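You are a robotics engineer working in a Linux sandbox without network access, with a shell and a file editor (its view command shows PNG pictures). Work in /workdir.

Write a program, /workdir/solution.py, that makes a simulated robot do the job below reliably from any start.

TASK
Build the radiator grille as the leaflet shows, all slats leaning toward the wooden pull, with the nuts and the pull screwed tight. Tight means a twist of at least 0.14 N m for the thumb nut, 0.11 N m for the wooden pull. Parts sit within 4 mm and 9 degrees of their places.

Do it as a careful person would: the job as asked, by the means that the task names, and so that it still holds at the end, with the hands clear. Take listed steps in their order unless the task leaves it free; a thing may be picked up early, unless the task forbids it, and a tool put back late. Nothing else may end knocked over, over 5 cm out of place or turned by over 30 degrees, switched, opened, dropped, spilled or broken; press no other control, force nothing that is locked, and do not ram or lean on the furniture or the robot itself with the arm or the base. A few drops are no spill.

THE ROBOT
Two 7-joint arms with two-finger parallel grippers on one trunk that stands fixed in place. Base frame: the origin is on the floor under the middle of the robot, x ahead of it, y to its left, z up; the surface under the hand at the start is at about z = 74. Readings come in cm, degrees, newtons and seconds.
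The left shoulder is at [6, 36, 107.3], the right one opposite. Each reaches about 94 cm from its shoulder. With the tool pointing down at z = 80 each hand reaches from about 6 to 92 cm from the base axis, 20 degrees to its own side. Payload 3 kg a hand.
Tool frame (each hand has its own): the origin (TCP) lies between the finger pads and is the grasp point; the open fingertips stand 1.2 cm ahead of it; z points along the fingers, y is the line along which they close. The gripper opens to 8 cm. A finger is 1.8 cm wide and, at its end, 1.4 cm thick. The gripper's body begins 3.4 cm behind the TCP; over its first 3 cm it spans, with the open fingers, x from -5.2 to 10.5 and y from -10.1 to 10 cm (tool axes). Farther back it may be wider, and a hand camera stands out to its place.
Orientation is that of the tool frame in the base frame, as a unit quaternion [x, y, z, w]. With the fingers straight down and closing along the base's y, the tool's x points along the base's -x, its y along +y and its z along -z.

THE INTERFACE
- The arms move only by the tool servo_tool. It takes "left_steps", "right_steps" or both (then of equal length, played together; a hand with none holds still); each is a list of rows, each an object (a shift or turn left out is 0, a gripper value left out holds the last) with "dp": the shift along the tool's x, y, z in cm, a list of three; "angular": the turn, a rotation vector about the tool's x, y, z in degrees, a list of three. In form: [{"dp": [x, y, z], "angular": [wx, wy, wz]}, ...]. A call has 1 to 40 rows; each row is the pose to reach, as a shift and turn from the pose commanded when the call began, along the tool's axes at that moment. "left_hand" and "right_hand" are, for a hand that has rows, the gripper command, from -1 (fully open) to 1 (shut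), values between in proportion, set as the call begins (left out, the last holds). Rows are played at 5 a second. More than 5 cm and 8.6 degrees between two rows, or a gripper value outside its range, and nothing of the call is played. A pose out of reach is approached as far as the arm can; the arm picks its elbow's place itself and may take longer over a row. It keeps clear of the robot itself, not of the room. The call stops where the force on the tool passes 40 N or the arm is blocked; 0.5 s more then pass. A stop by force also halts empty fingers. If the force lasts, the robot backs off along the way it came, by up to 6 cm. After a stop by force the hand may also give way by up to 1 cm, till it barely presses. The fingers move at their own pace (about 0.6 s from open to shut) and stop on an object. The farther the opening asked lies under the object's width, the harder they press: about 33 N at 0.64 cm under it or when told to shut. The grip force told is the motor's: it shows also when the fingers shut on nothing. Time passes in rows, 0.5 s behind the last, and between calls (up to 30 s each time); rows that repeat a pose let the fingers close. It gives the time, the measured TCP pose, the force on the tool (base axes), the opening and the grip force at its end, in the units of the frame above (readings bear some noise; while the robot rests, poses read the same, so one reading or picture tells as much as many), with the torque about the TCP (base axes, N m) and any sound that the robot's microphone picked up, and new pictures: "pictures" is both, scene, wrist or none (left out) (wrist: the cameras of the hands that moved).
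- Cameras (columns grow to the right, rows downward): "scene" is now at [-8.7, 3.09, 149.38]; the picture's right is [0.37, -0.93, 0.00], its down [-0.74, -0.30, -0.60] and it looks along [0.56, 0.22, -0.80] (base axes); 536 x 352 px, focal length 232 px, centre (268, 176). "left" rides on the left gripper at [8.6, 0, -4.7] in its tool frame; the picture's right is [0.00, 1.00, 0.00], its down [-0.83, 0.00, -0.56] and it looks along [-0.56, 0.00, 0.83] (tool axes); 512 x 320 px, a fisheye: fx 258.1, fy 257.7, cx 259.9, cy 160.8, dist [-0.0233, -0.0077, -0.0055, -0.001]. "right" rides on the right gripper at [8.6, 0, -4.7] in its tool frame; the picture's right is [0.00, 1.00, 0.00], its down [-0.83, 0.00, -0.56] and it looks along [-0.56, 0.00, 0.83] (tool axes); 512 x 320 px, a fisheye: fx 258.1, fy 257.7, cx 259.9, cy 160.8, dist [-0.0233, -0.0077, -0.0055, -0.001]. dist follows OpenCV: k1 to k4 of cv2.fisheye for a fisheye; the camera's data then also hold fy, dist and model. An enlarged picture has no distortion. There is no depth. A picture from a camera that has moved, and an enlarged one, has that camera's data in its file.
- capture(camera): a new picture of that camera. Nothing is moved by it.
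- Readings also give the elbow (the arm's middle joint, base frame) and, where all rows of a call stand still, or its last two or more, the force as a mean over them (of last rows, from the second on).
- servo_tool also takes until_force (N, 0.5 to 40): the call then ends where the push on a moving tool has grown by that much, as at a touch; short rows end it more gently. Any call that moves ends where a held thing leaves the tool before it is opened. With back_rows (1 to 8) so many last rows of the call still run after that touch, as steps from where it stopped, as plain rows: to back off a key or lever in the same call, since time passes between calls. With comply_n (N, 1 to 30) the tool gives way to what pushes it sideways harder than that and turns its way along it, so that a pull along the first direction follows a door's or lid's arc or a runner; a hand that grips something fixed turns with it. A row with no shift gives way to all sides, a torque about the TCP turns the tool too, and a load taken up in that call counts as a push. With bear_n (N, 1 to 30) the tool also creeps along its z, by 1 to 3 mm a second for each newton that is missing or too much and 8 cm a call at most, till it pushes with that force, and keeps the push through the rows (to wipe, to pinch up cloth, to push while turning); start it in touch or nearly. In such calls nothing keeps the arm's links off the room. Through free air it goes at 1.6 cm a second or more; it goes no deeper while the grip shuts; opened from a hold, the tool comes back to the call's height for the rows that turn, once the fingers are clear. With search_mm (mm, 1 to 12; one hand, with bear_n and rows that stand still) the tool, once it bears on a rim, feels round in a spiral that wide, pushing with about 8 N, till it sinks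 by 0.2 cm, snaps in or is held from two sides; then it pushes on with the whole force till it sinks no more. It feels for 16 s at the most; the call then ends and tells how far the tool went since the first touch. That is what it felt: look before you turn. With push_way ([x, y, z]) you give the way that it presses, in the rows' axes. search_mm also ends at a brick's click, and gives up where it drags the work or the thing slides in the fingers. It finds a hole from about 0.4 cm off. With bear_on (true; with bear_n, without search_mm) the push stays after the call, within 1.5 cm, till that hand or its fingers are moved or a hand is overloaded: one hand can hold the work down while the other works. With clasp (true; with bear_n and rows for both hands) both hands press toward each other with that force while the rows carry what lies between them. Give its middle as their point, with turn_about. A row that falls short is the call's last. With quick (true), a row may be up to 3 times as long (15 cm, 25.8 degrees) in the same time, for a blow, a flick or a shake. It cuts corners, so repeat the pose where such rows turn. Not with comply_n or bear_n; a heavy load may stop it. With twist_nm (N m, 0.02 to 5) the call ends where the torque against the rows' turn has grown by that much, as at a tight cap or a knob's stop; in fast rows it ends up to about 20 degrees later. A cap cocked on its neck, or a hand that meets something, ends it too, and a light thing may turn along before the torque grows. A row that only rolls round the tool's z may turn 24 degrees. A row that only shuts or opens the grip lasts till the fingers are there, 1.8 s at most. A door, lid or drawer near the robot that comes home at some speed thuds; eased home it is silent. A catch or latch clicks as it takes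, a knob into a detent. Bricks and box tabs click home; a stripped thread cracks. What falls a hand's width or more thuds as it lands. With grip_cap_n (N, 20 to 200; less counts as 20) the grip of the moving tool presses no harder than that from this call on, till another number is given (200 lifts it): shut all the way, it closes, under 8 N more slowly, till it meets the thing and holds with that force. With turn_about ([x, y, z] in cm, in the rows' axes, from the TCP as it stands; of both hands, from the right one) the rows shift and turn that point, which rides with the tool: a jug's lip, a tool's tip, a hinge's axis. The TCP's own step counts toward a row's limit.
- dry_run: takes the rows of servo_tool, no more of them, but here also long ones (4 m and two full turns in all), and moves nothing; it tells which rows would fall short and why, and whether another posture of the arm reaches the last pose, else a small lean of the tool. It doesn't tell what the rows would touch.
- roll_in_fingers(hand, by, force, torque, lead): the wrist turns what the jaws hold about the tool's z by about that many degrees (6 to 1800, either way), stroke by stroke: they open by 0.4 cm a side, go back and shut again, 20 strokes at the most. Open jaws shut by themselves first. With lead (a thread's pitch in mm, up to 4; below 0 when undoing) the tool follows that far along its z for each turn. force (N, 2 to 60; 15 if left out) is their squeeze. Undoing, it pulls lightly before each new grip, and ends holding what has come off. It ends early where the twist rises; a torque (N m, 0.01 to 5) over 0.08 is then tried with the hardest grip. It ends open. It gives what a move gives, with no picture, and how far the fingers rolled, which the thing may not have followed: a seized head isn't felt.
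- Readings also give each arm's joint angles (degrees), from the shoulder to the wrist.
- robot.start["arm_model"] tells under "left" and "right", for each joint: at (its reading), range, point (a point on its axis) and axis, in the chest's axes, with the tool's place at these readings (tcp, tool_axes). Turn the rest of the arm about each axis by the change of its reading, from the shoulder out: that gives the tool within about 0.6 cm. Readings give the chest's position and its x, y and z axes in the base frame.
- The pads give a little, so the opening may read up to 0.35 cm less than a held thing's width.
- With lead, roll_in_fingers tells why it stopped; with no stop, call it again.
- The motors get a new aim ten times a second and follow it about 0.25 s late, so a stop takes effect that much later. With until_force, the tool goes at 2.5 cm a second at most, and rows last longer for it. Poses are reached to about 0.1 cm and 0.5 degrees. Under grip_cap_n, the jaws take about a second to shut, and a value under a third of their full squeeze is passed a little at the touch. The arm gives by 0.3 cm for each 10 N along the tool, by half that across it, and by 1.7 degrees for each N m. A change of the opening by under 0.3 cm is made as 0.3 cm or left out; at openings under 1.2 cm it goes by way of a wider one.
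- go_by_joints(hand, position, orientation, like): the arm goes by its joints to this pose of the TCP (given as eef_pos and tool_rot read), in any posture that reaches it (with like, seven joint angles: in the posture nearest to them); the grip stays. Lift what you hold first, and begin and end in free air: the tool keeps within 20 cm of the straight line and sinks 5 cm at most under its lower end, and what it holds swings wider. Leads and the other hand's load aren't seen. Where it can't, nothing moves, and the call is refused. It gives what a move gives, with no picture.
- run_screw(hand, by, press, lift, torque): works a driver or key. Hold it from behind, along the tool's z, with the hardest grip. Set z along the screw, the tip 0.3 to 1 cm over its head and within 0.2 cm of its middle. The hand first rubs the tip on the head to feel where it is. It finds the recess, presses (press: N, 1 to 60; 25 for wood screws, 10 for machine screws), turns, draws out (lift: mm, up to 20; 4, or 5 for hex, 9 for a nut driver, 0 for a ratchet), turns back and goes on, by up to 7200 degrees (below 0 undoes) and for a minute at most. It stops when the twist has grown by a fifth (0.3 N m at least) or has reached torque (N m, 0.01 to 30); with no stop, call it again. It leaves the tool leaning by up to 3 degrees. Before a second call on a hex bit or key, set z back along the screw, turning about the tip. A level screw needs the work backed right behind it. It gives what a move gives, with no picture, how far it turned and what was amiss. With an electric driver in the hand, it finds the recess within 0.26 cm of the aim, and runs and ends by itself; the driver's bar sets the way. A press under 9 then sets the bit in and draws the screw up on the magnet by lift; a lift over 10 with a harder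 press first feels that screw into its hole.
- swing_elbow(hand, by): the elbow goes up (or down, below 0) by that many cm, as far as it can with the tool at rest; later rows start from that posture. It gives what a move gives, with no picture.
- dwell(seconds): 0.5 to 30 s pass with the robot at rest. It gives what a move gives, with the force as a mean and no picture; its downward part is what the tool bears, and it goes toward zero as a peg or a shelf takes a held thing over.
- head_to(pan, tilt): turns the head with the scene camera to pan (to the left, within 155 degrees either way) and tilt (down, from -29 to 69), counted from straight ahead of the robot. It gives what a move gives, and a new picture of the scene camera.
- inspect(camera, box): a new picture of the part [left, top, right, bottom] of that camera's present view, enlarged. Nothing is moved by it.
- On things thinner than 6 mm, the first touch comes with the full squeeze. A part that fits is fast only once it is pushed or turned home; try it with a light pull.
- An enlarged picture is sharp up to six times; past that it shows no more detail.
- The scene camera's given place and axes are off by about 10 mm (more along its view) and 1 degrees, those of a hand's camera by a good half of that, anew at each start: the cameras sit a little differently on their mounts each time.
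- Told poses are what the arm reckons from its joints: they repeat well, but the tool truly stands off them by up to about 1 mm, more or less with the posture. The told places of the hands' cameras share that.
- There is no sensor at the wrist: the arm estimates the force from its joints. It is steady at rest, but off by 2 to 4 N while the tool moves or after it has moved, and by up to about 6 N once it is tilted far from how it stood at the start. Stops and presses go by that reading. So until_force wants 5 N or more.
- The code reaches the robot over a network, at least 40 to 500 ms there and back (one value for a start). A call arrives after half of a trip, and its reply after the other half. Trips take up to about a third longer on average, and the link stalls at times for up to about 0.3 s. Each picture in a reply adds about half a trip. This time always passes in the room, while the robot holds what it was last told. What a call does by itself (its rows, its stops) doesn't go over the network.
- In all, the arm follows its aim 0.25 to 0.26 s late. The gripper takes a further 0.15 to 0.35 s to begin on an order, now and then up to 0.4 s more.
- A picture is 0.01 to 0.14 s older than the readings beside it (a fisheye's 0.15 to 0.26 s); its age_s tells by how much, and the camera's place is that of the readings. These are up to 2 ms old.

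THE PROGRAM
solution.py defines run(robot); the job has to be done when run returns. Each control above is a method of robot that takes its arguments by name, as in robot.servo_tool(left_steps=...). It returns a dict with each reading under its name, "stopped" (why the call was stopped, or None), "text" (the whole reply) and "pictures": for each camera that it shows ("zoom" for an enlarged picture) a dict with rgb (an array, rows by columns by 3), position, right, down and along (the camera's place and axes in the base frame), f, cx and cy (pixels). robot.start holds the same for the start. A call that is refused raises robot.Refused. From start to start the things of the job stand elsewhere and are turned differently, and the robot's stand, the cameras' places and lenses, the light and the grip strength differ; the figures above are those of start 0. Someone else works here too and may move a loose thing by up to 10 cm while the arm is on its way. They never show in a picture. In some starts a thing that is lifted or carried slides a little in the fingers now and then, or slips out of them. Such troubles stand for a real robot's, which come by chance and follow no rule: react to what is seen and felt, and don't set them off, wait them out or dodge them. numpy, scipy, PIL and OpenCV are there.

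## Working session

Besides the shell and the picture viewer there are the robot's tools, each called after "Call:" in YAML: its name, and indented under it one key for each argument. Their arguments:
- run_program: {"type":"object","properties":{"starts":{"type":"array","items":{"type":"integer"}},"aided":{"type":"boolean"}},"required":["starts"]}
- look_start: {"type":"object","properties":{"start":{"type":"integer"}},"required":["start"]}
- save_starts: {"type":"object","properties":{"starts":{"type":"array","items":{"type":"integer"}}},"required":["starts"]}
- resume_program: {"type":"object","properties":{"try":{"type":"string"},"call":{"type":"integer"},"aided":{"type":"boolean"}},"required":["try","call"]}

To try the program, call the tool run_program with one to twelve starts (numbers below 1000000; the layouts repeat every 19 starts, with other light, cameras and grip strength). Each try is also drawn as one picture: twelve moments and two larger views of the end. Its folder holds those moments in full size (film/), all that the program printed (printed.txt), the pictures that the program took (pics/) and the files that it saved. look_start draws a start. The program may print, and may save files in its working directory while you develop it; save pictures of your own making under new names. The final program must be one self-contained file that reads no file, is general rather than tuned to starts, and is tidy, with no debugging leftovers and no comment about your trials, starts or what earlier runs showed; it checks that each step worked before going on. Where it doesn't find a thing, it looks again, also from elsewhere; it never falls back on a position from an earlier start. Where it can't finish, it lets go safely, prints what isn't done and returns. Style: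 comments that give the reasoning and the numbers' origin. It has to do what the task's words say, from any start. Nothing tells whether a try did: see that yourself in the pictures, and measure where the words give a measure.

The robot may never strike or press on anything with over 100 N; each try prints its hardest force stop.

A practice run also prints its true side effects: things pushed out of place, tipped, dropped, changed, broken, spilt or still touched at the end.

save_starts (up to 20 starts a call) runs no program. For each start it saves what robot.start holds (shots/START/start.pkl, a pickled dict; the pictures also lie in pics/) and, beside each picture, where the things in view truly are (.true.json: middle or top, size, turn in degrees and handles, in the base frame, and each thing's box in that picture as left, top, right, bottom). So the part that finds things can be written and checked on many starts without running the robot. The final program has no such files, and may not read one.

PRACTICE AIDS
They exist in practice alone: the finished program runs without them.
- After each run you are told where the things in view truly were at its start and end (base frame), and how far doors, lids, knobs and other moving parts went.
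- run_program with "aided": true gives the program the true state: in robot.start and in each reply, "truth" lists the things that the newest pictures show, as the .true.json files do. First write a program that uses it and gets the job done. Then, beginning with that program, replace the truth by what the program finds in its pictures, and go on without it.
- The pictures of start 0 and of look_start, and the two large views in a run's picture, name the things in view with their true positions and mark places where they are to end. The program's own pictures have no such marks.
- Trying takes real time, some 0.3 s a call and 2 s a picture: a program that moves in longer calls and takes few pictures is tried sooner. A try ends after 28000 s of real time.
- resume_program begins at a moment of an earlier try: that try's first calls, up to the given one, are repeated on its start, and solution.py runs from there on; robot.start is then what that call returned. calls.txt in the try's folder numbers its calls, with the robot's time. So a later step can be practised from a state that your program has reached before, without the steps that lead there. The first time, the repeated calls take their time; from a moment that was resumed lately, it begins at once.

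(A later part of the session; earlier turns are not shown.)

```bash
cd /workdir/dev; cat src/20_vision.py
```

```text
# ----------------------------------------------------------------------------------------------
# Pictures, and fitting shapes to their edges
# ----------------------------------------------------------------------------------------------

class Mount:
    """How a camera truly sits against its told place. It is learnt from the pictures of each run."""

    def __init__(self, shift_cm, turn_degrees):
        self.pose = self.anchor = Pose()
        self.spread = np.r_[shift_cm * np.array([1, 1, 2.5]), [np.radians(turn_degrees)] * 3]  # more along its view
        self.bench_tint = None  # the bench top's colour in this camera, which carries its colour cast

    def step(self, step):
        self.pose = self.pose.stepped(step)


class View:
    """A picture with its camera's data; blockers are the robot's own parts that stand in it."""

    def __init__(self, picture, mount, blockers=()):
        self.rgb = picture["rgb"].astype(np.float32)
        axes = np.column_stack([picture["right"], picture["down"], picture["along"]])
        self.told = Pose(picture["position"], Rotation.from_matrix(axes).as_matrix())
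        self.focal = np.array([picture["f"], picture.get("fy", picture["f"])])
        self.centre = np.array([picture["cx"], picture["cy"]])
        self.fisheye = picture.get("dist")
        self.mount, self.blockers = mount, list(blockers)

    @property
    def pose(self):
        return self.told @ self.mount.pose

    def project(self, points):
        """Pixel places (column, row); points behind the camera come out far off the picture."""
        local = self.pose.local(points)
        across, depth = local[..., :2], local[..., 2:]
        if self.fisheye is None:
            plane = across / np.maximum(depth, 1e-3)
        else:
            radius = np.linalg.norm(across, axis=-1, keepdims=True) + 1e-9
            angle = np.minimum(np.arctan2(radius, depth), 1.3)
            bend = 1 + sum(k * angle ** (2 * n + 2) for n, k in enumerate(self.fisheye))
            plane = across / radius * angle * bend
        return plane * self.focal + self.centre - PIXEL_CENTRE

    def holds(self, pixels, margin=3):
        size = np.array(self.rgb.shape[1::-1])
        inside = ((pixels >= margin) & (pixels <= size - 1 - margin)).all(-1)
        if self.fisheye is not None:  # the lens's image circle ends about 57 degrees off its axis
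            inside &= np.linalg.norm((pixels - self.centre) / self.focal, axis=-1) < 0.94
        return inside

    def clear_of(self, points, things=()):
        """Which points are hidden neither by the robot nor by the given things."""
        clear, eye = np.ones(len(points), bool), self.pose.p
        for thing in [*things, *self.blockers]:
            if clear.any():
                clear[clear] = ~thing.hides(points[clear], eye)
        return clear

    def sees(self, points, things=()):
        seen = self.holds(self.project(points))
        seen[seen] = self.clear_of(points[seen], things)
        return seen

    def colours(self, pixels):
        """Colours at an array (rows, columns, 2) of pixel places."""
        return cv2.remap(self.rgb, pixels.astype(np.float32), None, cv2.INTER_LINEAR,
                         borderMode=cv2.BORDER_REPLICATE)

    def pixels_per_cm(self, point):
        return self.focal[0] / np.linalg.norm(point - self.pose.p)


class Edges:
    """The samples of a thing's edges that one view can see."""

    def __init__(self, view, thing, others):
        shape, pose = thing.shape, thing.pose
        to_eye = pose.local(view.pose.p) - shape.points
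        facing = np.einsum("nfk,nk->nf", shape.faces, to_eye)
        keep = facing[:, 0] * facing[:, 1] <= 0
        keep &= np.abs((unit(to_eye) * shape.tangents).sum(1)) < 0.97  # edges seen end on have no direction
        keep[keep] = view.sees(pose.at(shape.points[keep]), [thing, *others])
        self.view, self.thing = view, thing
        self.points, self.tangents = shape.points[keep], shape.tangents[keep]

    def in_picture(self):
        """Pixel places, the edges' normals there, and how far a sample crosses its edge per cm of shift."""
        points = self.thing.pose.at(self.points)
        pixels = self.view.project(points)
        slopes = np.stack([(self.view.project(points + 1e-3 * axis) - pixels) / 1e-3 for axis in (X, Y, Z)], -1)
        along = unit(np.einsum("nij,nj->ni", slopes, self.tangents @ self.thing.pose.R.T))
        normals = np.c_[-along[:, 1], along[:, 0]]
        return pixels, normals, np.einsum("ni,nij->nj", normals, slopes)

    def contrast(self, pixels, normals, offsets):
        """Edge strength along each normal, relative to the local brightness, so that shade doesn't matter."""
        along = np.c_[normals[:, 1], -normals[:, 0]]
        steps = np.r_[offsets[0] - 1, offsets[0] - 0.5, offsets, offsets[-1] + 0.5, offsets[-1] + 1]
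        places = pixels[:, None] + steps[None, :, None] * normals[:, None]
        colours = sum(self.view.colours(places + k * along[:, None]) for k in (-2, -1, 0, 1, 2)) / 5
        change = colours[:, 4:] + colours[:, 3:-1] - colours[:, 1:-3] - colours[:, :-4]
        level = uniform_filter1d(colours.mean(2), 13, axis=1)[:, 2:-2]
        return np.linalg.norm(change, axis=2) / (level + 15)

    def measure(self, reach_cm):
        """For each sample: pixels from the model's edge to the picture's, its weight, and in_picture's slopes."""
        pixels, normals, slopes = self.in_picture()
        reach = np.maximum(reach_cm * np.linalg.norm(slopes, axis=1), 2.0)
        half = min(np.ceil(reach.max()), 60)
        offsets = np.arange(-half, half + 0.25, 0.5)
        strength = self.contrast(pixels, normals, offsets)
        peak = np.zeros_like(strength)
        middle = strength[:, 1:-1]
        peak[:, 1:-1] = middle * ((middle >= strength[:, :-2]) & (middle > strength[:, 2:]))
        nearness = np.clip(1 - (offsets / reach[:, None]) ** 2, 0, None)
        best = (peak / (peak + 0.5) * nearness).argmax(1).clip(1, len(offsets) - 2)
        rows = np.arange(len(best))
        before, top, after = (strength[rows, best + k] for k in (-1, 0, 1))
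        gap = offsets[best] + 0.25 * (before - after) / np.minimum(before - 2 * top + after, -1e-6)
        found = peak[rows, best] * (nearness[rows, best] > 0)
        return np.where(found > 0, gap, 0), np.clip((found - EDGE_FAINT) / EDGE_CLEAR, 0, 1), slopes


PIXEL_CENTRE = 0.5   # the cameras' cx and cy count from a pixel's corner, arrays from its middle
EDGE_FAINT = 0.08    # edge strength that grain alone reaches
EDGE_CLEAR = 0.25    # this much more, and an edge counts in full

# How far a fit may move a thing along and about three axes (cm, radians); 0 keeps that freedom fixed.
FIXED = np.zeros(6)
ON_TABLE = np.array([3, 3, 0, 0, 0, 0.3])
LEVEL = np.array([3, 3, 1, 0, 0, 0.3])
FREE = np.array([3, 3, 3, 0.3, 0.3, 0.3])
# How far from the model's edges (cm) a fit looks for the picture's, round by round.
FINE = (0.35, 0.25, 0.15, 0.1, 0.1)
ROUGH = (0.8, 0.6, 0.4, 0.3, 0.2, 0.15, 0.1)
WIDE = (2.0, 1.5, 1.2, *ROUGH)


class Group:
    """Things that a fit moves as one, along and about the axes of a pivot (or the base's, at the first thing).

    Riders are moved along, but their edges don't count.
    """

    def __init__(self, things, spread, pivot=None, riders=()):
        self.things, self.spread = things, spread
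        self.pose = self.anchor = pivot or Pose(things[0].pose.p)
        self.places = {thing: self.pose.inverse() @ thing.pose for thing in [*things, *riders]}

    def step(self, step):
        self.pose = self.pose.stepped(step)
        for thing, place in self.places.items():
            thing.pose = self.pose @ place

    def put(self, pose):
        self.pose = self.anchor = pose
        self.step(np.zeros(6))


def fit(views, groups, others=(), mounts=(), reaches=FINE, unseen=0.0):
    """Moves groups of things, and camera mounts, till the shapes' edges lie on those in the pictures.

    Each round looks for edges within one of the reaches and solves a robust least-squares problem.
    Returns, for each group, the share of its visible edge samples that have an edge where they should
    (or unseen, where next to nothing of it is in view).
    """
    movers = [*groups, *mounts]
    things = list(dict.fromkeys([*(thing for group in groups for thing in group.things), *others]))
    prior = 1 / np.maximum(np.concatenate([mover.spread for mover in movers]), 1e-7) ** 2
    for round_, reach in enumerate(reaches):
        if round_ % 3 == 0:  # what hides what changes little from round to round
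            all_edges = [(k, Edges(view, thing, [other for other in things if other is not thing]))
                         for view in views for k, group in enumerate(groups) for thing in group.things]
        rows, gaps, weights, scales, owners = [], [], [], [], []
        for k, edges in all_edges:
            if len(edges.points) < 3:
                continue
            gap, weight, slopes = edges.measure(reach)
            row, view, points = np.zeros((len(gap), len(prior))), edges.view, edges.thing.pose.at(edges.points)
            for mover, axes, sign in ((groups[k], groups[k].pose, 1), (view.mount, view.pose, -1)):
                if mover in movers:
                    own, column = slopes @ axes.R, 6 * movers.index(mover)
                    row[:, column:column + 6] = sign * np.c_[own, np.cross(axes.local(points), own)]
            # Gaps are judged in cm at the thing, but never finer than the pixels allow.
            per_cm = np.maximum(np.linalg.norm(slopes, axis=1), 1e-6)
            sigma = np.hypot(0.02 * per_cm, 0.4)
            rows.append(row / sigma[:, None])
            gaps.append(gap / sigma)
            weights.append(weight)
            scales.append(np.maximum(reach * per_cm / 4, 0.6) / sigma)
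            owners.append(np.full(len(gap), k))
        if not rows:
            return [unseen] * len(groups)
        rows, gaps, weights, scales, owners = map(np.concatenate, (rows, gaps, weights, scales, owners))
        moved = np.concatenate([mover.anchor.step_to(mover.pose) for mover in movers])
        step = np.zeros(len(prior))
        for widen in (3, 2, 1, 1, 1):
            # Neighbouring samples share their errors, so about ten of them count as one against the prior.
            w = 0.1 * weights / (1 + ((gaps - rows @ step) / (scales * widen)) ** 2) ** 2
            step = np.linalg.solve(rows.T @ (rows * w[:, None]) + np.diag(prior), rows.T @ (w * gaps) - prior * moved)
        for k, mover in enumerate(movers):
            mover.step(step[6 * k:6 * k + 6])
    hit = (weights > 0.2) * (np.abs(gaps - rows @ step) < 2.2)
    return [hit[owners == k].mean() if (owners == k).sum() >= 12 else unseen for k in range(len(groups))]


def best_fit(views, thing, guesses, spread, others, pivot=None):
    """Fits a thing from several guesses, the likeliest first, and leaves it at the best. Returns its share.

    From one guess alone, a fit may settle with one of the shape's edges on another of the thing's.
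    """
    results = []
    for guess in guesses:
        thing.pose = guess
        share, = fit(views, [Group([thing], spread, pivot)], others, reaches=ROUGH)
        results.append((-share - (0 if results else 0.02), share, thing.pose))
        if share > 0.97:
            break
    _, share, thing.pose = least(results)
    return share


def align(views, sightings, group):
    """First guess of a camera's mount: it has to bring each view's own sighting of a thing to one true place."""
    mount, thing = views[0].mount, group.things[0]
    corners = np.vstack(thing.shape.corners)[::16]
    wanted = [view.project(pose.at(corners)) for view, pose in zip(views, sightings)]
    spread = np.r_[mount.spread, group.spread]

    def misses(scaled):
        mount.pose, group.pose = mount.anchor, group.anchor
        mount.step((scaled * spread)[:6])
        group.step((scaled * spread)[6:])
        shown = [view.project(thing.pose.at(corners)) - pixels for view, pixels in zip(views, wanted)]
        return np.r_[np.ravel(shown) / 3, scaled]

    misses(least_squares(misses, np.zeros(12), loss="soft_l1").x)
```

```bash
cd /workdir/dev; cat src/25_find.py
```

```text
# ----------------------------------------------------------------------------------------------
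# Finding things
# ----------------------------------------------------------------------------------------------

def tint(colours):
    """Log brightness, redness and yellowness. The last two hardly change with light and shade."""
    red, green, blue = np.moveaxis(np.log(colours + 4), -1, 0)
    return np.stack([(red + green + blue) / 3, red - green, green - blue], -1)


class Map:
    """Pictures from one place, laid out on a level plane: what lies in that plane shows in its true size."""

    CELL = 0.25

    def __init__(self, views, height, area):
        (x0, y0), (x1, y1) = area
        self.corner, self.eye = np.array([x0, y0, height]), views[0].pose.p
        xs, ys = np.meshgrid(np.arange(x0, x1, self.CELL), np.arange(y0, y1, self.CELL))
        self.points = np.dstack([xs, ys, np.full(xs.shape, height)])
        colours, self.seen = np.zeros(self.points.shape, np.float32), np.zeros(xs.shape, bool)
        for view in sorted(views, key=lambda view: view.focal[0]):  # the sharpest view goes on top
            pixels = view.project(self.points)
            inside = view.holds(pixels)
            colours[inside] = view.colours(pixels)[inside]
            self.seen |= inside
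        coarse = self.points[::4, ::4]
        blocked = ~views[0].clear_of(coarse.reshape(-1, 3)).reshape(coarse.shape[:2])
        self.seen &= ~np.kron(blocked, np.ones((4, 4), bool))[:xs.shape[0], :xs.shape[1]]
        self.tint = tint(cv2.GaussianBlur(colours, (0, 0), 0.6))
        mount = views[0].mount
        if mount.bench_tint is None:  # in a camera's first, wide look, the bench is the commonest colour
            tints = self.tint[self.seen][::7]
            cells, counts = np.unique((tints[:, 1:] * 10).round(), axis=0, return_counts=True)
            near = np.abs(tints[:, 1:] * 10 - cells[counts.argmax()]).max(1) < 1
            mount.bench_tint = np.median(tints[near], axis=0)
        self.tint = (self.tint - mount.bench_tint).astype(np.float32) * self.seen[..., None]
        self.bare = self.seen & (np.abs(self.tint[..., 1]) < 0.14) & (np.abs(self.tint[..., 2]) < 0.35)

    def cells(self, points):
        """Column and row at which points in space show."""
        points = np.asarray(points, float)
        stretch = (self.eye[2] - self.corner[2]) / np.maximum(self.eye[2] - points[..., 2:], 1.0)
        return (self.eye + (points - self.eye) * stretch - self.corner)[..., :2] / self.CELL

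    def cover(self, things, margin=0.0):
        """The cells in which these things show."""
        mask = np.zeros(self.seen.shape, np.uint8)
        for thing in things:
            for corners in thing.shape.corners:
                hull = cv2.convexHull((self.cells(thing.pose.at(corners)) * 16).clip(-1e6, 1e6).astype(np.int32))
                cv2.fillConvexPoly(mask, hull, 1, shift=4)
        brush = np.ones((2 * round(abs(margin) / self.CELL) + 1,) * 2)
        return (cv2.dilate if margin > 0 else cv2.erode)(mask, brush) > 0

    def like(self, name):
        """How well each cell's colour suits a kind of part, from 0 to 1."""
        low, high = np.array(TINTS[name], np.float32).T
        return (1 - np.maximum(low - self.tint, self.tint - high).max(2) / 0.1).clip(0, 1) * self.seen

    def rectangles(self, length, width, like, around, count):
        """The best places (score, x, y, yaw) for a rectangle with edges, like inside it and around round it."""
        cell, (rows, columns) = self.CELL, self.seen.shape
        half = np.array([length, width]) / 2 / cell
        box = tuple(max(1, 2 * round(h - 0.5) + 1) for h in half)
        ring = tuple(size + 8 for size in box)
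        layers = np.dstack([self.tint * (1, 2, 1), like, around, self.seen]).astype(np.float32)
        used = np.argwhere(like > 0.5)[:, ::-1]
        found = []
        for yaw in np.arange(0, 180, 180 if length == width else min(15, 70 / length)) if len(used) else ():
            R = turn(Z, -yaw)[:2, :2]
            low, high = (used @ R.T).min(0) - 8, (used @ R.T).max(0) + 8
            size = tuple((high - low).astype(int))
            shades, rest = (cv2.warpAffine(layers[..., k:k + 3], np.c_[R, -low], size) for k in (0, 3))
            inside = cv2.blur(rest[..., 0], box)
            score = inside * (cv2.blur(rest[..., 1], ring) * np.prod(ring) - cv2.blur(rest[..., 1], box) * np.prod(box))
            score /= np.prod(ring) - np.prod(box)
            whole = cv2.erode(rest[..., 2], np.ones((3, 3)))
            for axis, weight in ((0, 0.5), (1, 1.0)):  # the ends, then the long sides
                slope = cv2.Sobel(shades, -1, 1 - axis, axis)
                edge = np.minimum(np.sqrt(cv2.transform(slope * slope, np.ones((1, 3)))) / 1.6, 1) * whole
                edge = cv2.blur(edge, (box[0], 1) if axis else (1, box[1]))
                shift = max(1, round(half[axis]))
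                one, other = np.roll(edge, shift, 1 - axis), np.roll(edge, -shift, 1 - axis)
                score += inside * weight * (np.minimum(one, other) * 0.7 + np.maximum(one, other) * 0.3)
            peaks = np.argwhere((score >= cv2.dilate(score, np.ones((5, box[0] // 2 | 1)))) & (inside > 0.45))
            for row, column in peaks[np.argsort(-score[tuple(peaks.T)])[:count]]:
                found.append((score[row, column], *(self.corner[:2] + (low + (column, row)) @ R * cell), yaw))
        best = []
        for place in sorted(found, reverse=True):
            offsets = [flat(x, y, 0, yaw).local((*place[1:3], 0)) for _, x, y, yaw in best]
            if all(abs(u) > length / 2 or abs(v) > max(width / 2, 1) for u, v, _ in offsets) and len(best) < count:
                best.append(place)
        return best


# Ranges of (brightness, redness, yellowness) against the bench top, as sampled from pictures of the kit.
TINTS = {"frame": [(-3, 3), (0.6, 2.0), (0.3, 2.0)], "strip": [(-3, 3), (0.54, 2.0), (0.25, 2.0)],
         "rail": [(-3, 3), (0.3, 0.6), (0.0, 0.55)], "slat": [(-3, 3), (0.13, 0.42), (-0.2, 0.45)],
         "nut": [(-3, 3), (0.3, 0.75), (0.45, 2.0)], "pull": [(-3, 0.1), (0.36, 1.5), (-0.2, 0.45)],
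         "leaflet": [(0, 3), (0.22, 0.5), (-0.4, 0.03)]}

# The ways a part can rest: the length and width of what shows from above, that face's height over the
# bench, and the part's pose against the middle of its footprint.
LYING_PULL = Pose((-PULL_HEIGHT / 2, 0, PULL_PROFILE[0][0]), turn(Y, 90 - PULL_SLOPE))
RESTS = {
    "frame": [(29.4, 11.0, FRAME_BED, Pose())],  # its window
    "rail": [(35, 2.2, 3.0, Pose())],
    "strip": [(35, 2.2, STRIP_REST + STRIP_HEIGHT, Pose((0, 0, STRIP_REST)))],
    "slat": [(17, 0.5, SLAT_REST + SLAT_HEIGHT, Pose((0, 0, SLAT_REST)))],
    "nut": [(2.0, 2.0, 0.8, Pose())],
    "pull": [(4.7, 2.4, 1.25, LYING_PULL)],
}
# What the outline from above leaves open, as shifts and turns to try: a rail's slots repeat, and rail
# and pull each have a front and a back.
DOUBTS = {"rail": [(shift, twist) for shift in (0, -SLOT_PITCH, SLOT_PITCH) for twist in (0, 180)],
          "pull": [(0, twist) for twist in (0, -20, 20, 180, 160, 200)]}
SURE = 0.45  # true sightings score above this, false ones below


def sightings(name, rests, views, area, known, count):
    """Looks for parts of one kind in what the known things leave unexplained.

    Returns up to count things, the surest first; sureness is the share of a thing's edges that
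    show times the share of its outline that has its colour.
    """
    found = []
    for length, width, height, resting in rests:
        plan = Map(views, TABLE + height, area)
        hidden = plan.cover(known, 0.25) | ~plan.seen
        like, around = np.where(hidden, 0.3, plan.like(name)), plan.bare | hidden
        inside = plan.bare * cv2.dilate(like, np.ones((61, 61))) if name == "frame" else like
        for score, x, y, yaw in plan.rectangles(length, width, inside, like if name == "frame" else around, count + 2 + count // 3):
            trials = []
            for shift, twist in DOUBTS.get(name, [(0, 0)]):
                thing = part(name, flat(x, y, TABLE, yaw + twist).moved(shift) @ resting)
                # The frame is sought before the camera's true place is known, so it may seem to be off the table.
                spread, reaches = (FREE, WIDE) if name == "frame" else (ON_TABLE, ROUGH)
                share, = fit(views, [Group([thing], spread)], known, reaches=reaches)
                outline = plan.cover([thing], -0.25)
                shown = outline & ~hidden
                ring = plan.cover([thing], 1.0) & ~plan.cover([thing], 0.5)
                if shown.sum() >= 8:
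                    thing.sureness = share * like[shown].mean() * (around[ring].mean() if length < 10 else 1)
                    thing.sureness *= min(1, 2.5 * shown.sum() / outline.sum())  # a mere sliver proves little
                    thing.score, thing.share = score, share  #DBG
                    trials.append(thing)
            found += sorted(trials, key=lambda thing: -thing.sureness)[:1]
    kept = []
    for thing in sorted(found, key=lambda thing: -thing.sureness):
        if thing.sureness > SURE and not any(overlap(thing, other) for other in kept):
            kept.append(thing)
    return kept[:count]


def overlap(a, b):
    """Whether two sightings claim the same room: the middle line of one runs through the other."""
    low, high = b.shape.bounds
    return box_distance(b.pose.local(a.pose.at(a.shape.spine)), low, high).min() < 0.3


def find_leaflets(views):
    """Large sheets of paper that stand on the bench. The foot of each is its long side toward the robot."""
    plan = Map(views, TABLE, ((45, -90), (115, 80)))
    paper = cv2.morphologyEx((plan.like("leaflet") > 0.5).astype(np.uint8), cv2.MORPH_CLOSE, np.ones((3, 3)))
    count, labels, stats, _ = cv2.connectedComponentsWithStats(cv2.morphologyEx(paper, cv2.MORPH_OPEN, np.ones((4, 4))))
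    leaflets = []
    for label in np.flatnonzero(stats[:, cv2.CC_STAT_AREA] * plan.CELL ** 2 > 80)[1:]:
        hull = cv2.convexHull(plan.points[labels == label][:, :2].astype(np.float32), clockwise=True)
        corners = cv2.approxPolyDP(hull, 0.8, True)[:, 0]
        sides = np.roll(corners, -1, 0) - corners
        k = (sides[:, 1] - np.abs(sides[:, 0])).argmax()
        # If only a part of the foot shows, it is the part nearer the middle of the view.
        along = unit(sides[k])
        ends = sorted([corners[k] + 21 * along, corners[k] + sides[k] - 21 * along], key=lambda end: -abs(end[1] - 15))
        foot = flat(*ends[0], TABLE, heading(along) - 90)
        leaflets.append(part("leaflet", foot.turned(Y, LEAFLET_LEAN)))
        fit(views, [Group(leaflets[-1:], np.array([1, 1, 0, 0, 0.03, 0.05]), foot)], reaches=ROUGH)
    return leaflets


def bench_edges(views, area):
    """Where the bench top ends toward the robot (x) and on the left (y)."""
    plan = Map(views, TABLE, area)
    top = cv2.morphologyEx(plan.bare.astype(np.uint8), cv2.MORPH_OPEN, np.ones((5, 5)))
    _, labels, stats, _ = cv2.connectedComponentsWithStats(top)
    wide = np.flatnonzero(stats[:, cv2.CC_STAT_AREA] * plan.CELL ** 2 > 200)[1:]
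    top = np.isin(labels, wide)
    fronts = [row[on, 0].min() for row, on in zip(plan.points, top) if on.sum() > 40]
    lefts = [column[on, 1].max() for column, on in zip(plan.points.swapaxes(0, 1), top.T) if on.sum() > 40]
    return np.median(fronts), np.percentile(lefts, 80)
```

```bash
cd /workdir/dev; cat src/30_arm.py src/35_body.py
```

```text
# ----------------------------------------------------------------------------------------------
# Kinematics. The robot keeps its arms off itself but not off the room, so postures are chosen here.
# ----------------------------------------------------------------------------------------------

def spins(axis, degrees):
    """Rotation matrices about one axis for an array of angles."""
    K, angles = np.cross(np.eye(3), axis), np.radians(degrees)[..., None, None]
    return np.eye(3) + np.sin(angles) * K + (1 - np.cos(angles)) * (K @ K)


def apply(R, v):
    return np.einsum("...ij,...j->...i", R, v)


def angle_about(axis, a, b):
    """The turn about an axis that carries a round to b."""
    return np.degrees(np.arctan2(np.cross(a, b) @ axis, (a * b).sum(-1) - (a @ axis) * (b @ axis)))


def two_turns(outer, inner, a, b, branch):
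    """The turns about two axes at right angles that carry a to b; NaN where there are none."""
    on_outer, on_inner = b @ outer, a @ inner
    across = branch * np.sqrt((b * b).sum(-1) - on_outer ** 2 - on_inner ** 2)
    between = np.outer(on_outer, outer) + np.outer(on_inner, inner) + np.outer(across, np.cross(outer, inner))
    return angle_about(outer, between, b), angle_about(inner, a, between)


class Chain:
    """An arm's joints, from robot.start["arm_model"]."""

    # Balls that cover the hand, in the tool's axes: fingers, both ends of the body, camera, flange.
    HAND = np.array([(0, 3, -1.5, 3.5), (0, -3, -1.5, 3.5), (-1, 6.5, -7, 5), (-1, -6.5, -7, 5),
                     (8.6, 0, -5.5, 2.7), (0, 0, -13.5, 6.5)])
    RADII = np.r_[7, 7, 7, 7, 6.5, 6.5, 6.5, 6.5, 5, 5, 6, HAND[:, 3]]
    ARM, ELBOW = slice(0, 11), slice(3, 8)  # which of the balls cover what

    def __init__(self, start, side):
        model, chest = start["arm_model"][side], np.array(start["chest position"])
        self.rest, self.limits = np.array(model["at"], float), np.array(model["range"], float)
        self.points, self.axes = model["point"] + chest, unit(np.array(model["axis"], float))
        self.tool = Pose(model["tcp"] + chest, Rotation.from_matrix(np.transpose(model["tool_axes"])).as_matrix())
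        self.inward = -1 if side == "left" else 1
        self.roll_sense = np.sign(self.axes[6] @ self.tool.R[:, 2])  # the arms mirror each other

    def forward(self, joints):
        """For rows of joint angles: the tool's position and rotation, and the balls that cover the arm."""
        R, p, points, axes = np.tile(np.eye(3), (len(joints), 1, 1)), np.zeros((len(joints), 3)), [], []
        for point, axis, angles in zip(self.points, self.axes, (joints - self.rest).T):
            points.append(R @ point + p)
            axes.append(R @ axis)
            R = R @ spins(axis, angles)
            p = points[-1] - R @ point
        p, R = R @ self.tool.p + p, R @ self.tool.R
        shoulder, upper, elbow, wrist = points[1:5]
        back = axes[4] * np.sign(((elbow - wrist) * axes[4]).sum(1, keepdims=True))
        bulge = wrist + 8 * self.inward * axes[5]  # the forearm passes the wrist on the robot's side
        balls = [shoulder + 6.5 * axes[1], shoulder - 6.5 * axes[1], (shoulder + upper) / 2, upper,
                 elbow + 6 * axes[3], elbow - 6 * axes[3], wrist + 36 * back, wrist + 25 * back, bulge + 12 * back,
                 bulge, wrist, *(p + R @ ball for ball in self.HAND[:, :3])]
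        return p, R, np.stack(balls, 1)

    @np.errstate(invalid="ignore")
    def postures(self, pose, margin=5):
        """All postures for a pose. With the last joint sampled, the other six follow in closed form."""
        axes, shoulder, elbow, wrist = self.axes, self.points[0], self.points[3], self.points[4]
        grids = np.meshgrid(np.arange(*self.limits[6], 2.0), (-1, 1), (-1, 1), (-1, 1))
        last, bend, wrist_branch, shoulder_branch = (grid.ravel() for grid in grids)
        whole, undo = pose @ self.tool.inverse(), spins(axes[6], self.rest[6] - last)
        R = whole.R @ undo  # what the first six joints have to do together
        reach = whole.at(undo @ (wrist - self.points[6]) + self.points[6]) - shoulder
        lower, upper = wrist - elbow, shoulder - elbow
        cosine = (lower @ lower + upper @ upper - (reach ** 2).sum(1)) / 2 / np.sqrt((lower @ lower) * (upper @ upper))
        q4 = angle_about(axes[3], lower, upper) + bend * np.degrees(np.arccos(cosine))
        q5, q6 = two_turns(axes[4], axes[5], -apply(R.transpose(0, 2, 1), reach), spins(axes[3], -q4) @ upper - lower,
                           wrist_branch)
        R = R @ spins(axes[5], -q6) @ spins(axes[4], -q5) @ spins(axes[3], -q4)
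        q1, q2 = two_turns(axes[0], axes[1], axes[2], R @ axes[2], shoulder_branch)
        q3 = angle_about(axes[2], axes[3], spins(axes[1], -q2) @ spins(axes[0], -q1) @ R @ axes[3])
        middle = self.limits.mean(1)
        joints = wrap(np.c_[q1, q2, q3, q4, q5, q6, last - self.rest[6]] + self.rest - middle) + middle
        return joints[self.margins(joints).min(1) > margin]

    def margins(self, joints):
        return np.minimum(joints - self.limits[:, 0], self.limits[:, 1] - joints)


# ----------------------------------------------------------------------------------------------
# Moving the arms and taking pictures
# ----------------------------------------------------------------------------------------------

class Trouble(Exception):
    """A step didn't work out; the message says what was seen or felt."""


TIP = 1.2          # the fingertips stand this far ahead of the TCP
PALM = 3.4         # the gripper's body begins this far behind it
CARRY = 88.0       # at this height of the TCP, hand and load pass well over everything on the bench
BENCH_TOP = TABLE + STUD_TOP  # nothing of the kit stands higher
# The head, and the columns that carry the arms.
TRUNK = Balls([(-14, 0, 150), (-14, 0, 125), *((6, y, z) for y in (-36, 36) for z in (80, 94, 107))],
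              [17, 15, 9, 9, 9, 9, 9, 9])


class Room:
    """What stands round the bench. Till the bench's edges have been seen, the room is taken to be tight."""

    def __init__(self):
        self.left, self.front = 59.0, 25.0
        self.leaflets = []

    def gaps(self, centres, radii):
        # A wall runs along the bench's left edge; short of the bench, a window frame stands 8 cm out of it.
        x, y = centres[..., 0], centres[..., 1]
        gaps = np.minimum(self.left - y, np.hypot((x - self.front + 20).clip(0), (self.left - 8 - y).clip(0)))
        for leaflet in self.leaflets:
            gaps = np.minimum(gaps, leaflet.distance(centres))
        return gaps - radii


def above(pose):
    """The pose drawn back along the tool's z to the carrying height."""
    return pose.moved(z=(CARRY - pose.p[2]) / pose.R[2, 2])


def hand_shape(opening):
    """What the hand hides from its own camera."""
    shape = Shape()
    shape.block((-3.2, 3.2), (-10, 10), (-9, -PALM))
    for side in (-1, 1):
        sections = ((TIP + 0.05, -0.05, 1.5), (-0.9, -0.05, 1.9), (-PALM, 0.6, 2.9))
        shape.solid([(x, side * (opening / 2 + y), z) for z, *ys in sections for y in ys for x in (-1.05, 1.05)])
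    return shape


class Arm:
    def __init__(self, body, side):
        self.body, self.side = body, side
        self.sign = 1 if side == "left" else -1
        self.chain = Chain(body.robot.start, side)
        self.mount = Mount(0.7, 0.7)  # the description gives a good half of 10 mm and 1 degree
        self.note(body.robot.start)
        self.aim = self.pose          # the pose last commanded, from which servo rows count
        self.told_camera = self.pose.inverse() @ View(body.robot.start["pictures"][side], self.mount).told
        self.load = self.grip = None  # the thing in the fingers, and how it was taken
        self.hold = Pose()            # its pose in the tool's axes, as last seen
        # High up before its own shoulder, the arm is out of the way of the other arm and the head's camera.
        self.home = Pose((48, 36 * self.sign, 124), DOWN)
        postures = self.chain.postures(self.home)
        self.at_home = self.balls(postures[np.abs(postures[:, [0, 2, 4, 6]]).sum(1).argmin()])

    def note(self, reply):
        readings = {key[len(self.side) + 1:]: value for key, value in reply.items() if key.startswith(self.side)}
        self.pose = Pose(readings["eef_pos"], Rotation.from_quat(readings["tool_rot"]).as_matrix())
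        self.joints = np.array(readings["joint angles"], float)
        self.opening, self.force = readings["grip_width"], np.array(readings["contact_force"])

    @property
    def other(self):
        return self.body.right if self is self.body.left else self.body.left

    def balls(self, joints=None):
        return Balls(self.chain.forward((self.joints if joints is None else joints)[None])[2][0], Chain.RADII)

    def gaps(self, joints, travelling=False):
        """For rows of joint angles, the least distance from the arm and its load to anything else."""
        p, R, centres = self.chain.forward(joints)
        centres, radii = centres[:, 2:], Chain.RADII[2:]  # the shoulder's two balls stay where they are
        hand = len(radii) - len(Chain.HAND)
        if self.load is not None:
            ends = np.vstack(self.load.shape.corners)
            line = self.hold.at(np.linspace(ends.min(0), ends.max(0), 5))
            centres = np.concatenate([centres, p[:, None] + line @ R.transpose(0, 2, 1)], 1)
            radii = np.r_[radii, [1.5] * len(line)]
        other = self.other.balls() if travelling else self.other.at_home
        gaps = np.minimum(self.body.room.gaps(centres, radii), other.gaps(centres, radii))
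        gaps[:, 2:] = np.minimum(gaps[:, 2:], TRUNK.gaps(centres[:, 2:], radii[2:]))
        # Down at the work, the hand's own way is checked part by part (Bench.clearance).
        high = slice(None if travelling else hand)
        gaps[:, high] = np.minimum(gaps[:, high], (centres[..., 2] - radii - BENCH_TOP)[:, high])
        return gaps[:, high].min(1) if travelling else np.minimum(gaps[:, high].min(1), gaps[:, hand:].min(1) + 3)

    def plan(self, poses, start=None):
        """The best posture for the first of some poses that the tool is to pass on straight lines, and its cost."""
        later, later_costs = None, None
        for pose in reversed(poses):
            joints = self.chain.postures(pose)
            if not len(joints):
                return None, np.inf
            # Near a joint's end the servo swings the elbow about on its own, so ends are shunned;
            # an upright elbow and a plain wrist keep the arm out of the cameras' way.
            gaps = self.gaps(joints)
            costs = (((20 - self.chain.margins(joints)).clip(0) / 8) ** 2).sum(1) + ((6 - gaps).clip(0) / 2) ** 2
            costs += (joints[:, 2] / 60) ** 2 + (joints[:, 4] / 90) ** 2 + np.where(gaps < 0.5, np.inf, 0)
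            if later is not None:
                costs += (later_costs + ((joints[:, None] - later) ** 2).sum(2) / 40 ** 2).min(1)
            later, later_costs = joints, costs
        costs = costs / len(poses) + (0 if start is None else np.linalg.norm(joints - start, axis=1) / 150)
        return joints[costs.argmin()], costs.min()

    def route(self, goal):
        """The postures to pass on the way to the goal posture: go_by_joints turns all joints evenly."""
        def leg_gaps(a, b):
            path = a[:, None] + np.linspace(0, 1, 16)[:, None] * (b - a)[:, None]
            gaps = self.gaps(path.reshape(-1, 7), travelling=True).reshape(len(path), -1)
            # go_by_joints itself wants the tool within 20 cm of the straight line and sinking 5 cm at most.
            p = self.chain.forward(path.reshape(-1, 7))[0].reshape(len(path), -1, 3)
            swing = np.linalg.norm(p - np.linspace(p[:, 0], p[:, -1], 16, axis=1), axis=2).max(1)
            sink = np.minimum(p[:, 0, 2], p[:, -1, 2]) - p[:, :, 2].min(1)
            return np.where((swing < 17) & (sink < 4), gaps.min(1), -np.inf)

        start, goal = self.joints[None], goal[None]
        wanted = min(2.0, self.gaps(np.vstack([start, goal]), travelling=True).min() - 0.3)
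        if leg_gaps(start, goal)[0] >= wanted:
            return []
        random = np.random.default_rng(0)
        for scatter in (10, 20, 35):
            vias = start + (goal - start) * random.uniform(0.2, 0.8, (150, 1)) + random.normal(0, scatter, (150, 7))
            vias = vias[self.chain.margins(vias).min(1) > 5]
            vias = vias[np.minimum(leg_gaps(np.repeat(start, len(vias), 0), vias), leg_gaps(vias, goal)) >= wanted]
            if len(vias):
                lengths = np.linalg.norm(vias - start, axis=1) + np.linalg.norm(vias - goal, axis=1)
                return [vias[lengths.argmin()]]
        raise Trouble(f"the {self.side} arm finds no free way")

    def travel(self, pose, *then):
        """Goes by the joints to a pose in free air, in a posture that also suits the poses that follow."""
        self.rise()
        goal, cost = self.plan([pose, *then], self.joints)
        if cost == np.inf:
            raise Trouble(f"the {self.side} hand can't reach {pose.p.round()}")
        vias = self.route(goal)
        self.body.trace(self.side, "travel", pose.p, "cost", cost, np.array([*vias, goal]).round())  #DBG
        for via in vias:
            self.go(via)
        self.go(goal, pose)

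    def go(self, joints, pose=None, halvings=2):
        """One leg of a route. If the robot finds no way for it, it is asked for half the way at a time."""
        if pose is None:
            (p,), (R,), _ = self.chain.forward(joints[None])
            pose = Pose(p, R)
        try:
            reply = self.body.call("go_by_joints", hand=self.side, position=pose.p.tolist(), like=joints.tolist(),
                                   orientation=Rotation.from_matrix(pose.R).as_quat().tolist())
        except Trouble:
            log("   refused", halvings, self.joints, joints)  #DBG
            if not halvings:
                raise
            self.go((self.joints + joints) / 2, None, halvings - 1)
            return self.go(joints, pose, halvings - 1)
        self.aim = self.pose if reply["stopped"] else pose
        if reply["stopped"]:
            raise Trouble(reply["stopped"])

    def servo(self, poses, opening=None, **options):
        """Plays poses as servo rows. Returns why the call was stopped, or None."""
        steps = [self.aim.step_to(pose) for pose in poses]
        options[self.side + "_steps"] = [{"dp": s[:3].tolist(), "angular": np.degrees(s[3:]).tolist()} for s in steps]
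        if opening is not None:
            options[self.side + "_hand"] = float(1 - opening / 4)
        start, way = self.aim, steps[-1][:3]
        reply = self.body.call("servo_tool", **options)
        fell_short = "approached as far" in reply["text"]
        self.aim = self.pose if reply["stopped"] or fell_short else poses[-1]
        if "on the row's line" in reply["text"]:  # after a touch, the robot's own aim stays on the line it was given
            self.aim = start.stepped(steps[-1] * (start.local(self.pose.p) @ way) / (way @ way + 1e-9))
        self.body.trace("   servo", len(poses), self.pose.p, "err", self.pose.p - poses[-1].p, np.degrees(poses[-1].step_to(self.pose)[3:]), "F", self.force, "w", self.opening, reply[self.side + "_gripper_force"])  #DBG
        return reply["stopped"] or ("out of reach" if fell_short else None)

    def line(self, goal, pace):
        """Rows along a straight line that start and end gently, with at most pace cm or 6 degrees between two."""
        distance, angle = self.aim.apart(goal)
        count = int(np.clip(np.ceil(np.pi / 2 * max(distance / pace, angle / 6)), 2, 38))
        step = self.aim.step_to(goal)
        return [self.aim.stepped(step * (1 - np.cos(np.pi * (k + 1) / count)) / 2) for k in range(count)]

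    def slide(self, goal, pace=3.0, **options):
        """A straight move through what should be free air."""
        stopped = self.servo(self.line(goal, pace), **options)
        if stopped:
            raise Trouble(stopped)

    def feel(self, goal, force, pace=0.4):
        """A slow straight move that ends at a touch. Returns how many cm short of the goal it ended."""
        self.servo(self.line(goal, pace), until_force=force)
        return self.pose.apart(goal)[0]

    def roll(self, degrees, advance=0.0, **options):
        """Turns the tool about its z by under half a turn, at the 24 degrees a row that a pure roll may take."""
        count = int(abs(degrees) / 23.5) + 1
        shares = np.arange(1, count + 1) / count
        stopped = self.servo([self.aim.turned(Z, degrees * s).moved(z=advance * s) for s in shares], **options)
        self.body.trace("   roll", round(degrees), self.joints)  #DBG
        if stopped:
            raise Trouble(stopped)

    def roll_to(self, goal):
        """Rolls back to a pose on the tool's axis, against the way of tightening even after more than half a turn."""
        between = self.aim.inverse() @ goal
        degrees = wrap(between.yaw + 90) - 90
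        parts = int(abs(degrees) / 178) + 1
        for _ in range(parts):
            self.roll(degrees / parts, between.p[2] / parts)

    def set_opening(self, opening):
        self.servo([self.aim], opening)

    def rise(self):
        """Back out to where the arm may travel."""
        if self.aim.p[2] < CARRY - 2.5:
            self.slide(above(self.aim))

    def park(self):
        if self.aim.apart(self.home)[0] > 1:
            self.travel(self.home)

    def viewpoint(self, target, distance, yaw, pitch):
        """A pose from which the camera looks at a point, as near the wished yaw and pitch as the arm reaches."""
        camera = self.told_camera @ self.mount.pose
        choices = []
        for more_yaw, more_pitch in product((0, -20, 20, -45, 45), (0, -15, 15, -30)):
            R = turn(Z, yaw + more_yaw) @ turn(Y, pitch + more_pitch) @ DOWN
            pose = Pose(target - R @ camera.at((0, 0, distance)), R)
            pose.p[2] = max(pose.p[2], CARRY)
            choices.append((self.plan([pose])[1] + (abs(more_yaw) + abs(more_pitch)) / 15, pose))
            if choices[-1][0] < 1.5:
                break
        return least(choices)[1]

    def look(self, points=None):
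        """A picture from the hand's camera; with points, enlarged round them."""
        self.body.settle()
        hands = [Thing("hand", hand_shape(arm.opening), arm.pose) for arm in self.body.arms]
        balls = self.other.balls()
        forearm = Balls(balls.centres[Chain.ARM], balls.radii[Chain.ARM])
        return self.body.picture(self.side, self.mount, [*hands, forearm], points)


class Body:
    """The robot as a whole. Every reply brings both arms' readings up to date."""

    def __init__(self, robot):
        self.robot, self.room = robot, Room()
        self.arms = self.left, self.right = Arm(self, "left"), Arm(self, "right")
        self.mount = Mount(1.2, 1.2)  # the head's camera is off by about 10 mm and 1 degree
        self.whole = {name: View(picture, Mount(0, 0)) for name, picture in robot.start["pictures"].items()}
        self.still = True

    def trace(self, *a):  #DBG
        with open("trace.txt", "a") as f: print(round(getattr(self, "clock", 0)), *a, file=f)  #DBG
    def call(self, name, **arguments):
        self.calls = getattr(self, "calls", 0) + 1  #DBG
        try:
            reply = getattr(self.robot, name)(**arguments)
        except self.robot.Refused as refusal:
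            raise Trouble(f"{name} was refused: {refusal}") from None
        for arm in self.arms:
            arm.note(reply)
            if "commanded pose is now the measured" in reply["text"]:
                arm.aim = arm.pose
            if arm.load is not None:
                arm.load.pose = arm.pose @ arm.hold
        self.still = name == "dwell"
        notes = [l for l in reply["text"].splitlines() if not l.startswith(("left_", "right_", "clock", "chest", "head", "stops so", "left joints", "right joints"))]  #DBG
        self.clock = reply["clock"]  #DBG
        if notes: log("   [%s %.0fs]" % (name, reply["clock"]), " | ".join(notes)[:230])  #DBG
        return reply

    def settle(self):
        """A move returns while the arm still creeps by half a millimetre, and pictures are a quarter second old."""
        if not self.still:
            self.call("dwell", seconds=0.5)

    def picture(self, camera, mount, blockers, points):
        self.calls = getattr(self, "calls", 0) + 1  #DBG
        if points is None:
            return View(self.robot.capture(camera=camera)["pictures"][camera], mount, blockers)
        whole = self.whole[camera]
        if camera != "scene":
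            arm = getattr(self, camera)
            whole.told = arm.pose @ arm.told_camera
        whole.mount = mount
        size = np.array(whole.rgb.shape[1::-1])
        pixels = whole.project(np.asarray(points, float)).clip(0, size)
        half = np.maximum(np.ptp(pixels, axis=0) / 2 + 2, size / 12)  # sharp up to six times
        middle = (pixels.min(0) + pixels.max(0)) / 2
        box = np.r_[(middle - half).clip(0, size), (middle + half).clip(0, size)].round().astype(int)
        return View(self.robot.inspect(camera=camera, box=box.tolist())["pictures"]["zoom"], mount, blockers)

    def aim_head(self, pan, tilt):
        self.whole["scene"] = View(self.call("head_to", pan=pan, tilt=tilt)["pictures"]["scene"], self.mount)

    def look(self, points):
        """An enlarged picture of some points from the head's camera."""
        self.settle()
        return self.picture("scene", self.mount, [arm.balls() for arm in self.arms], points)
```

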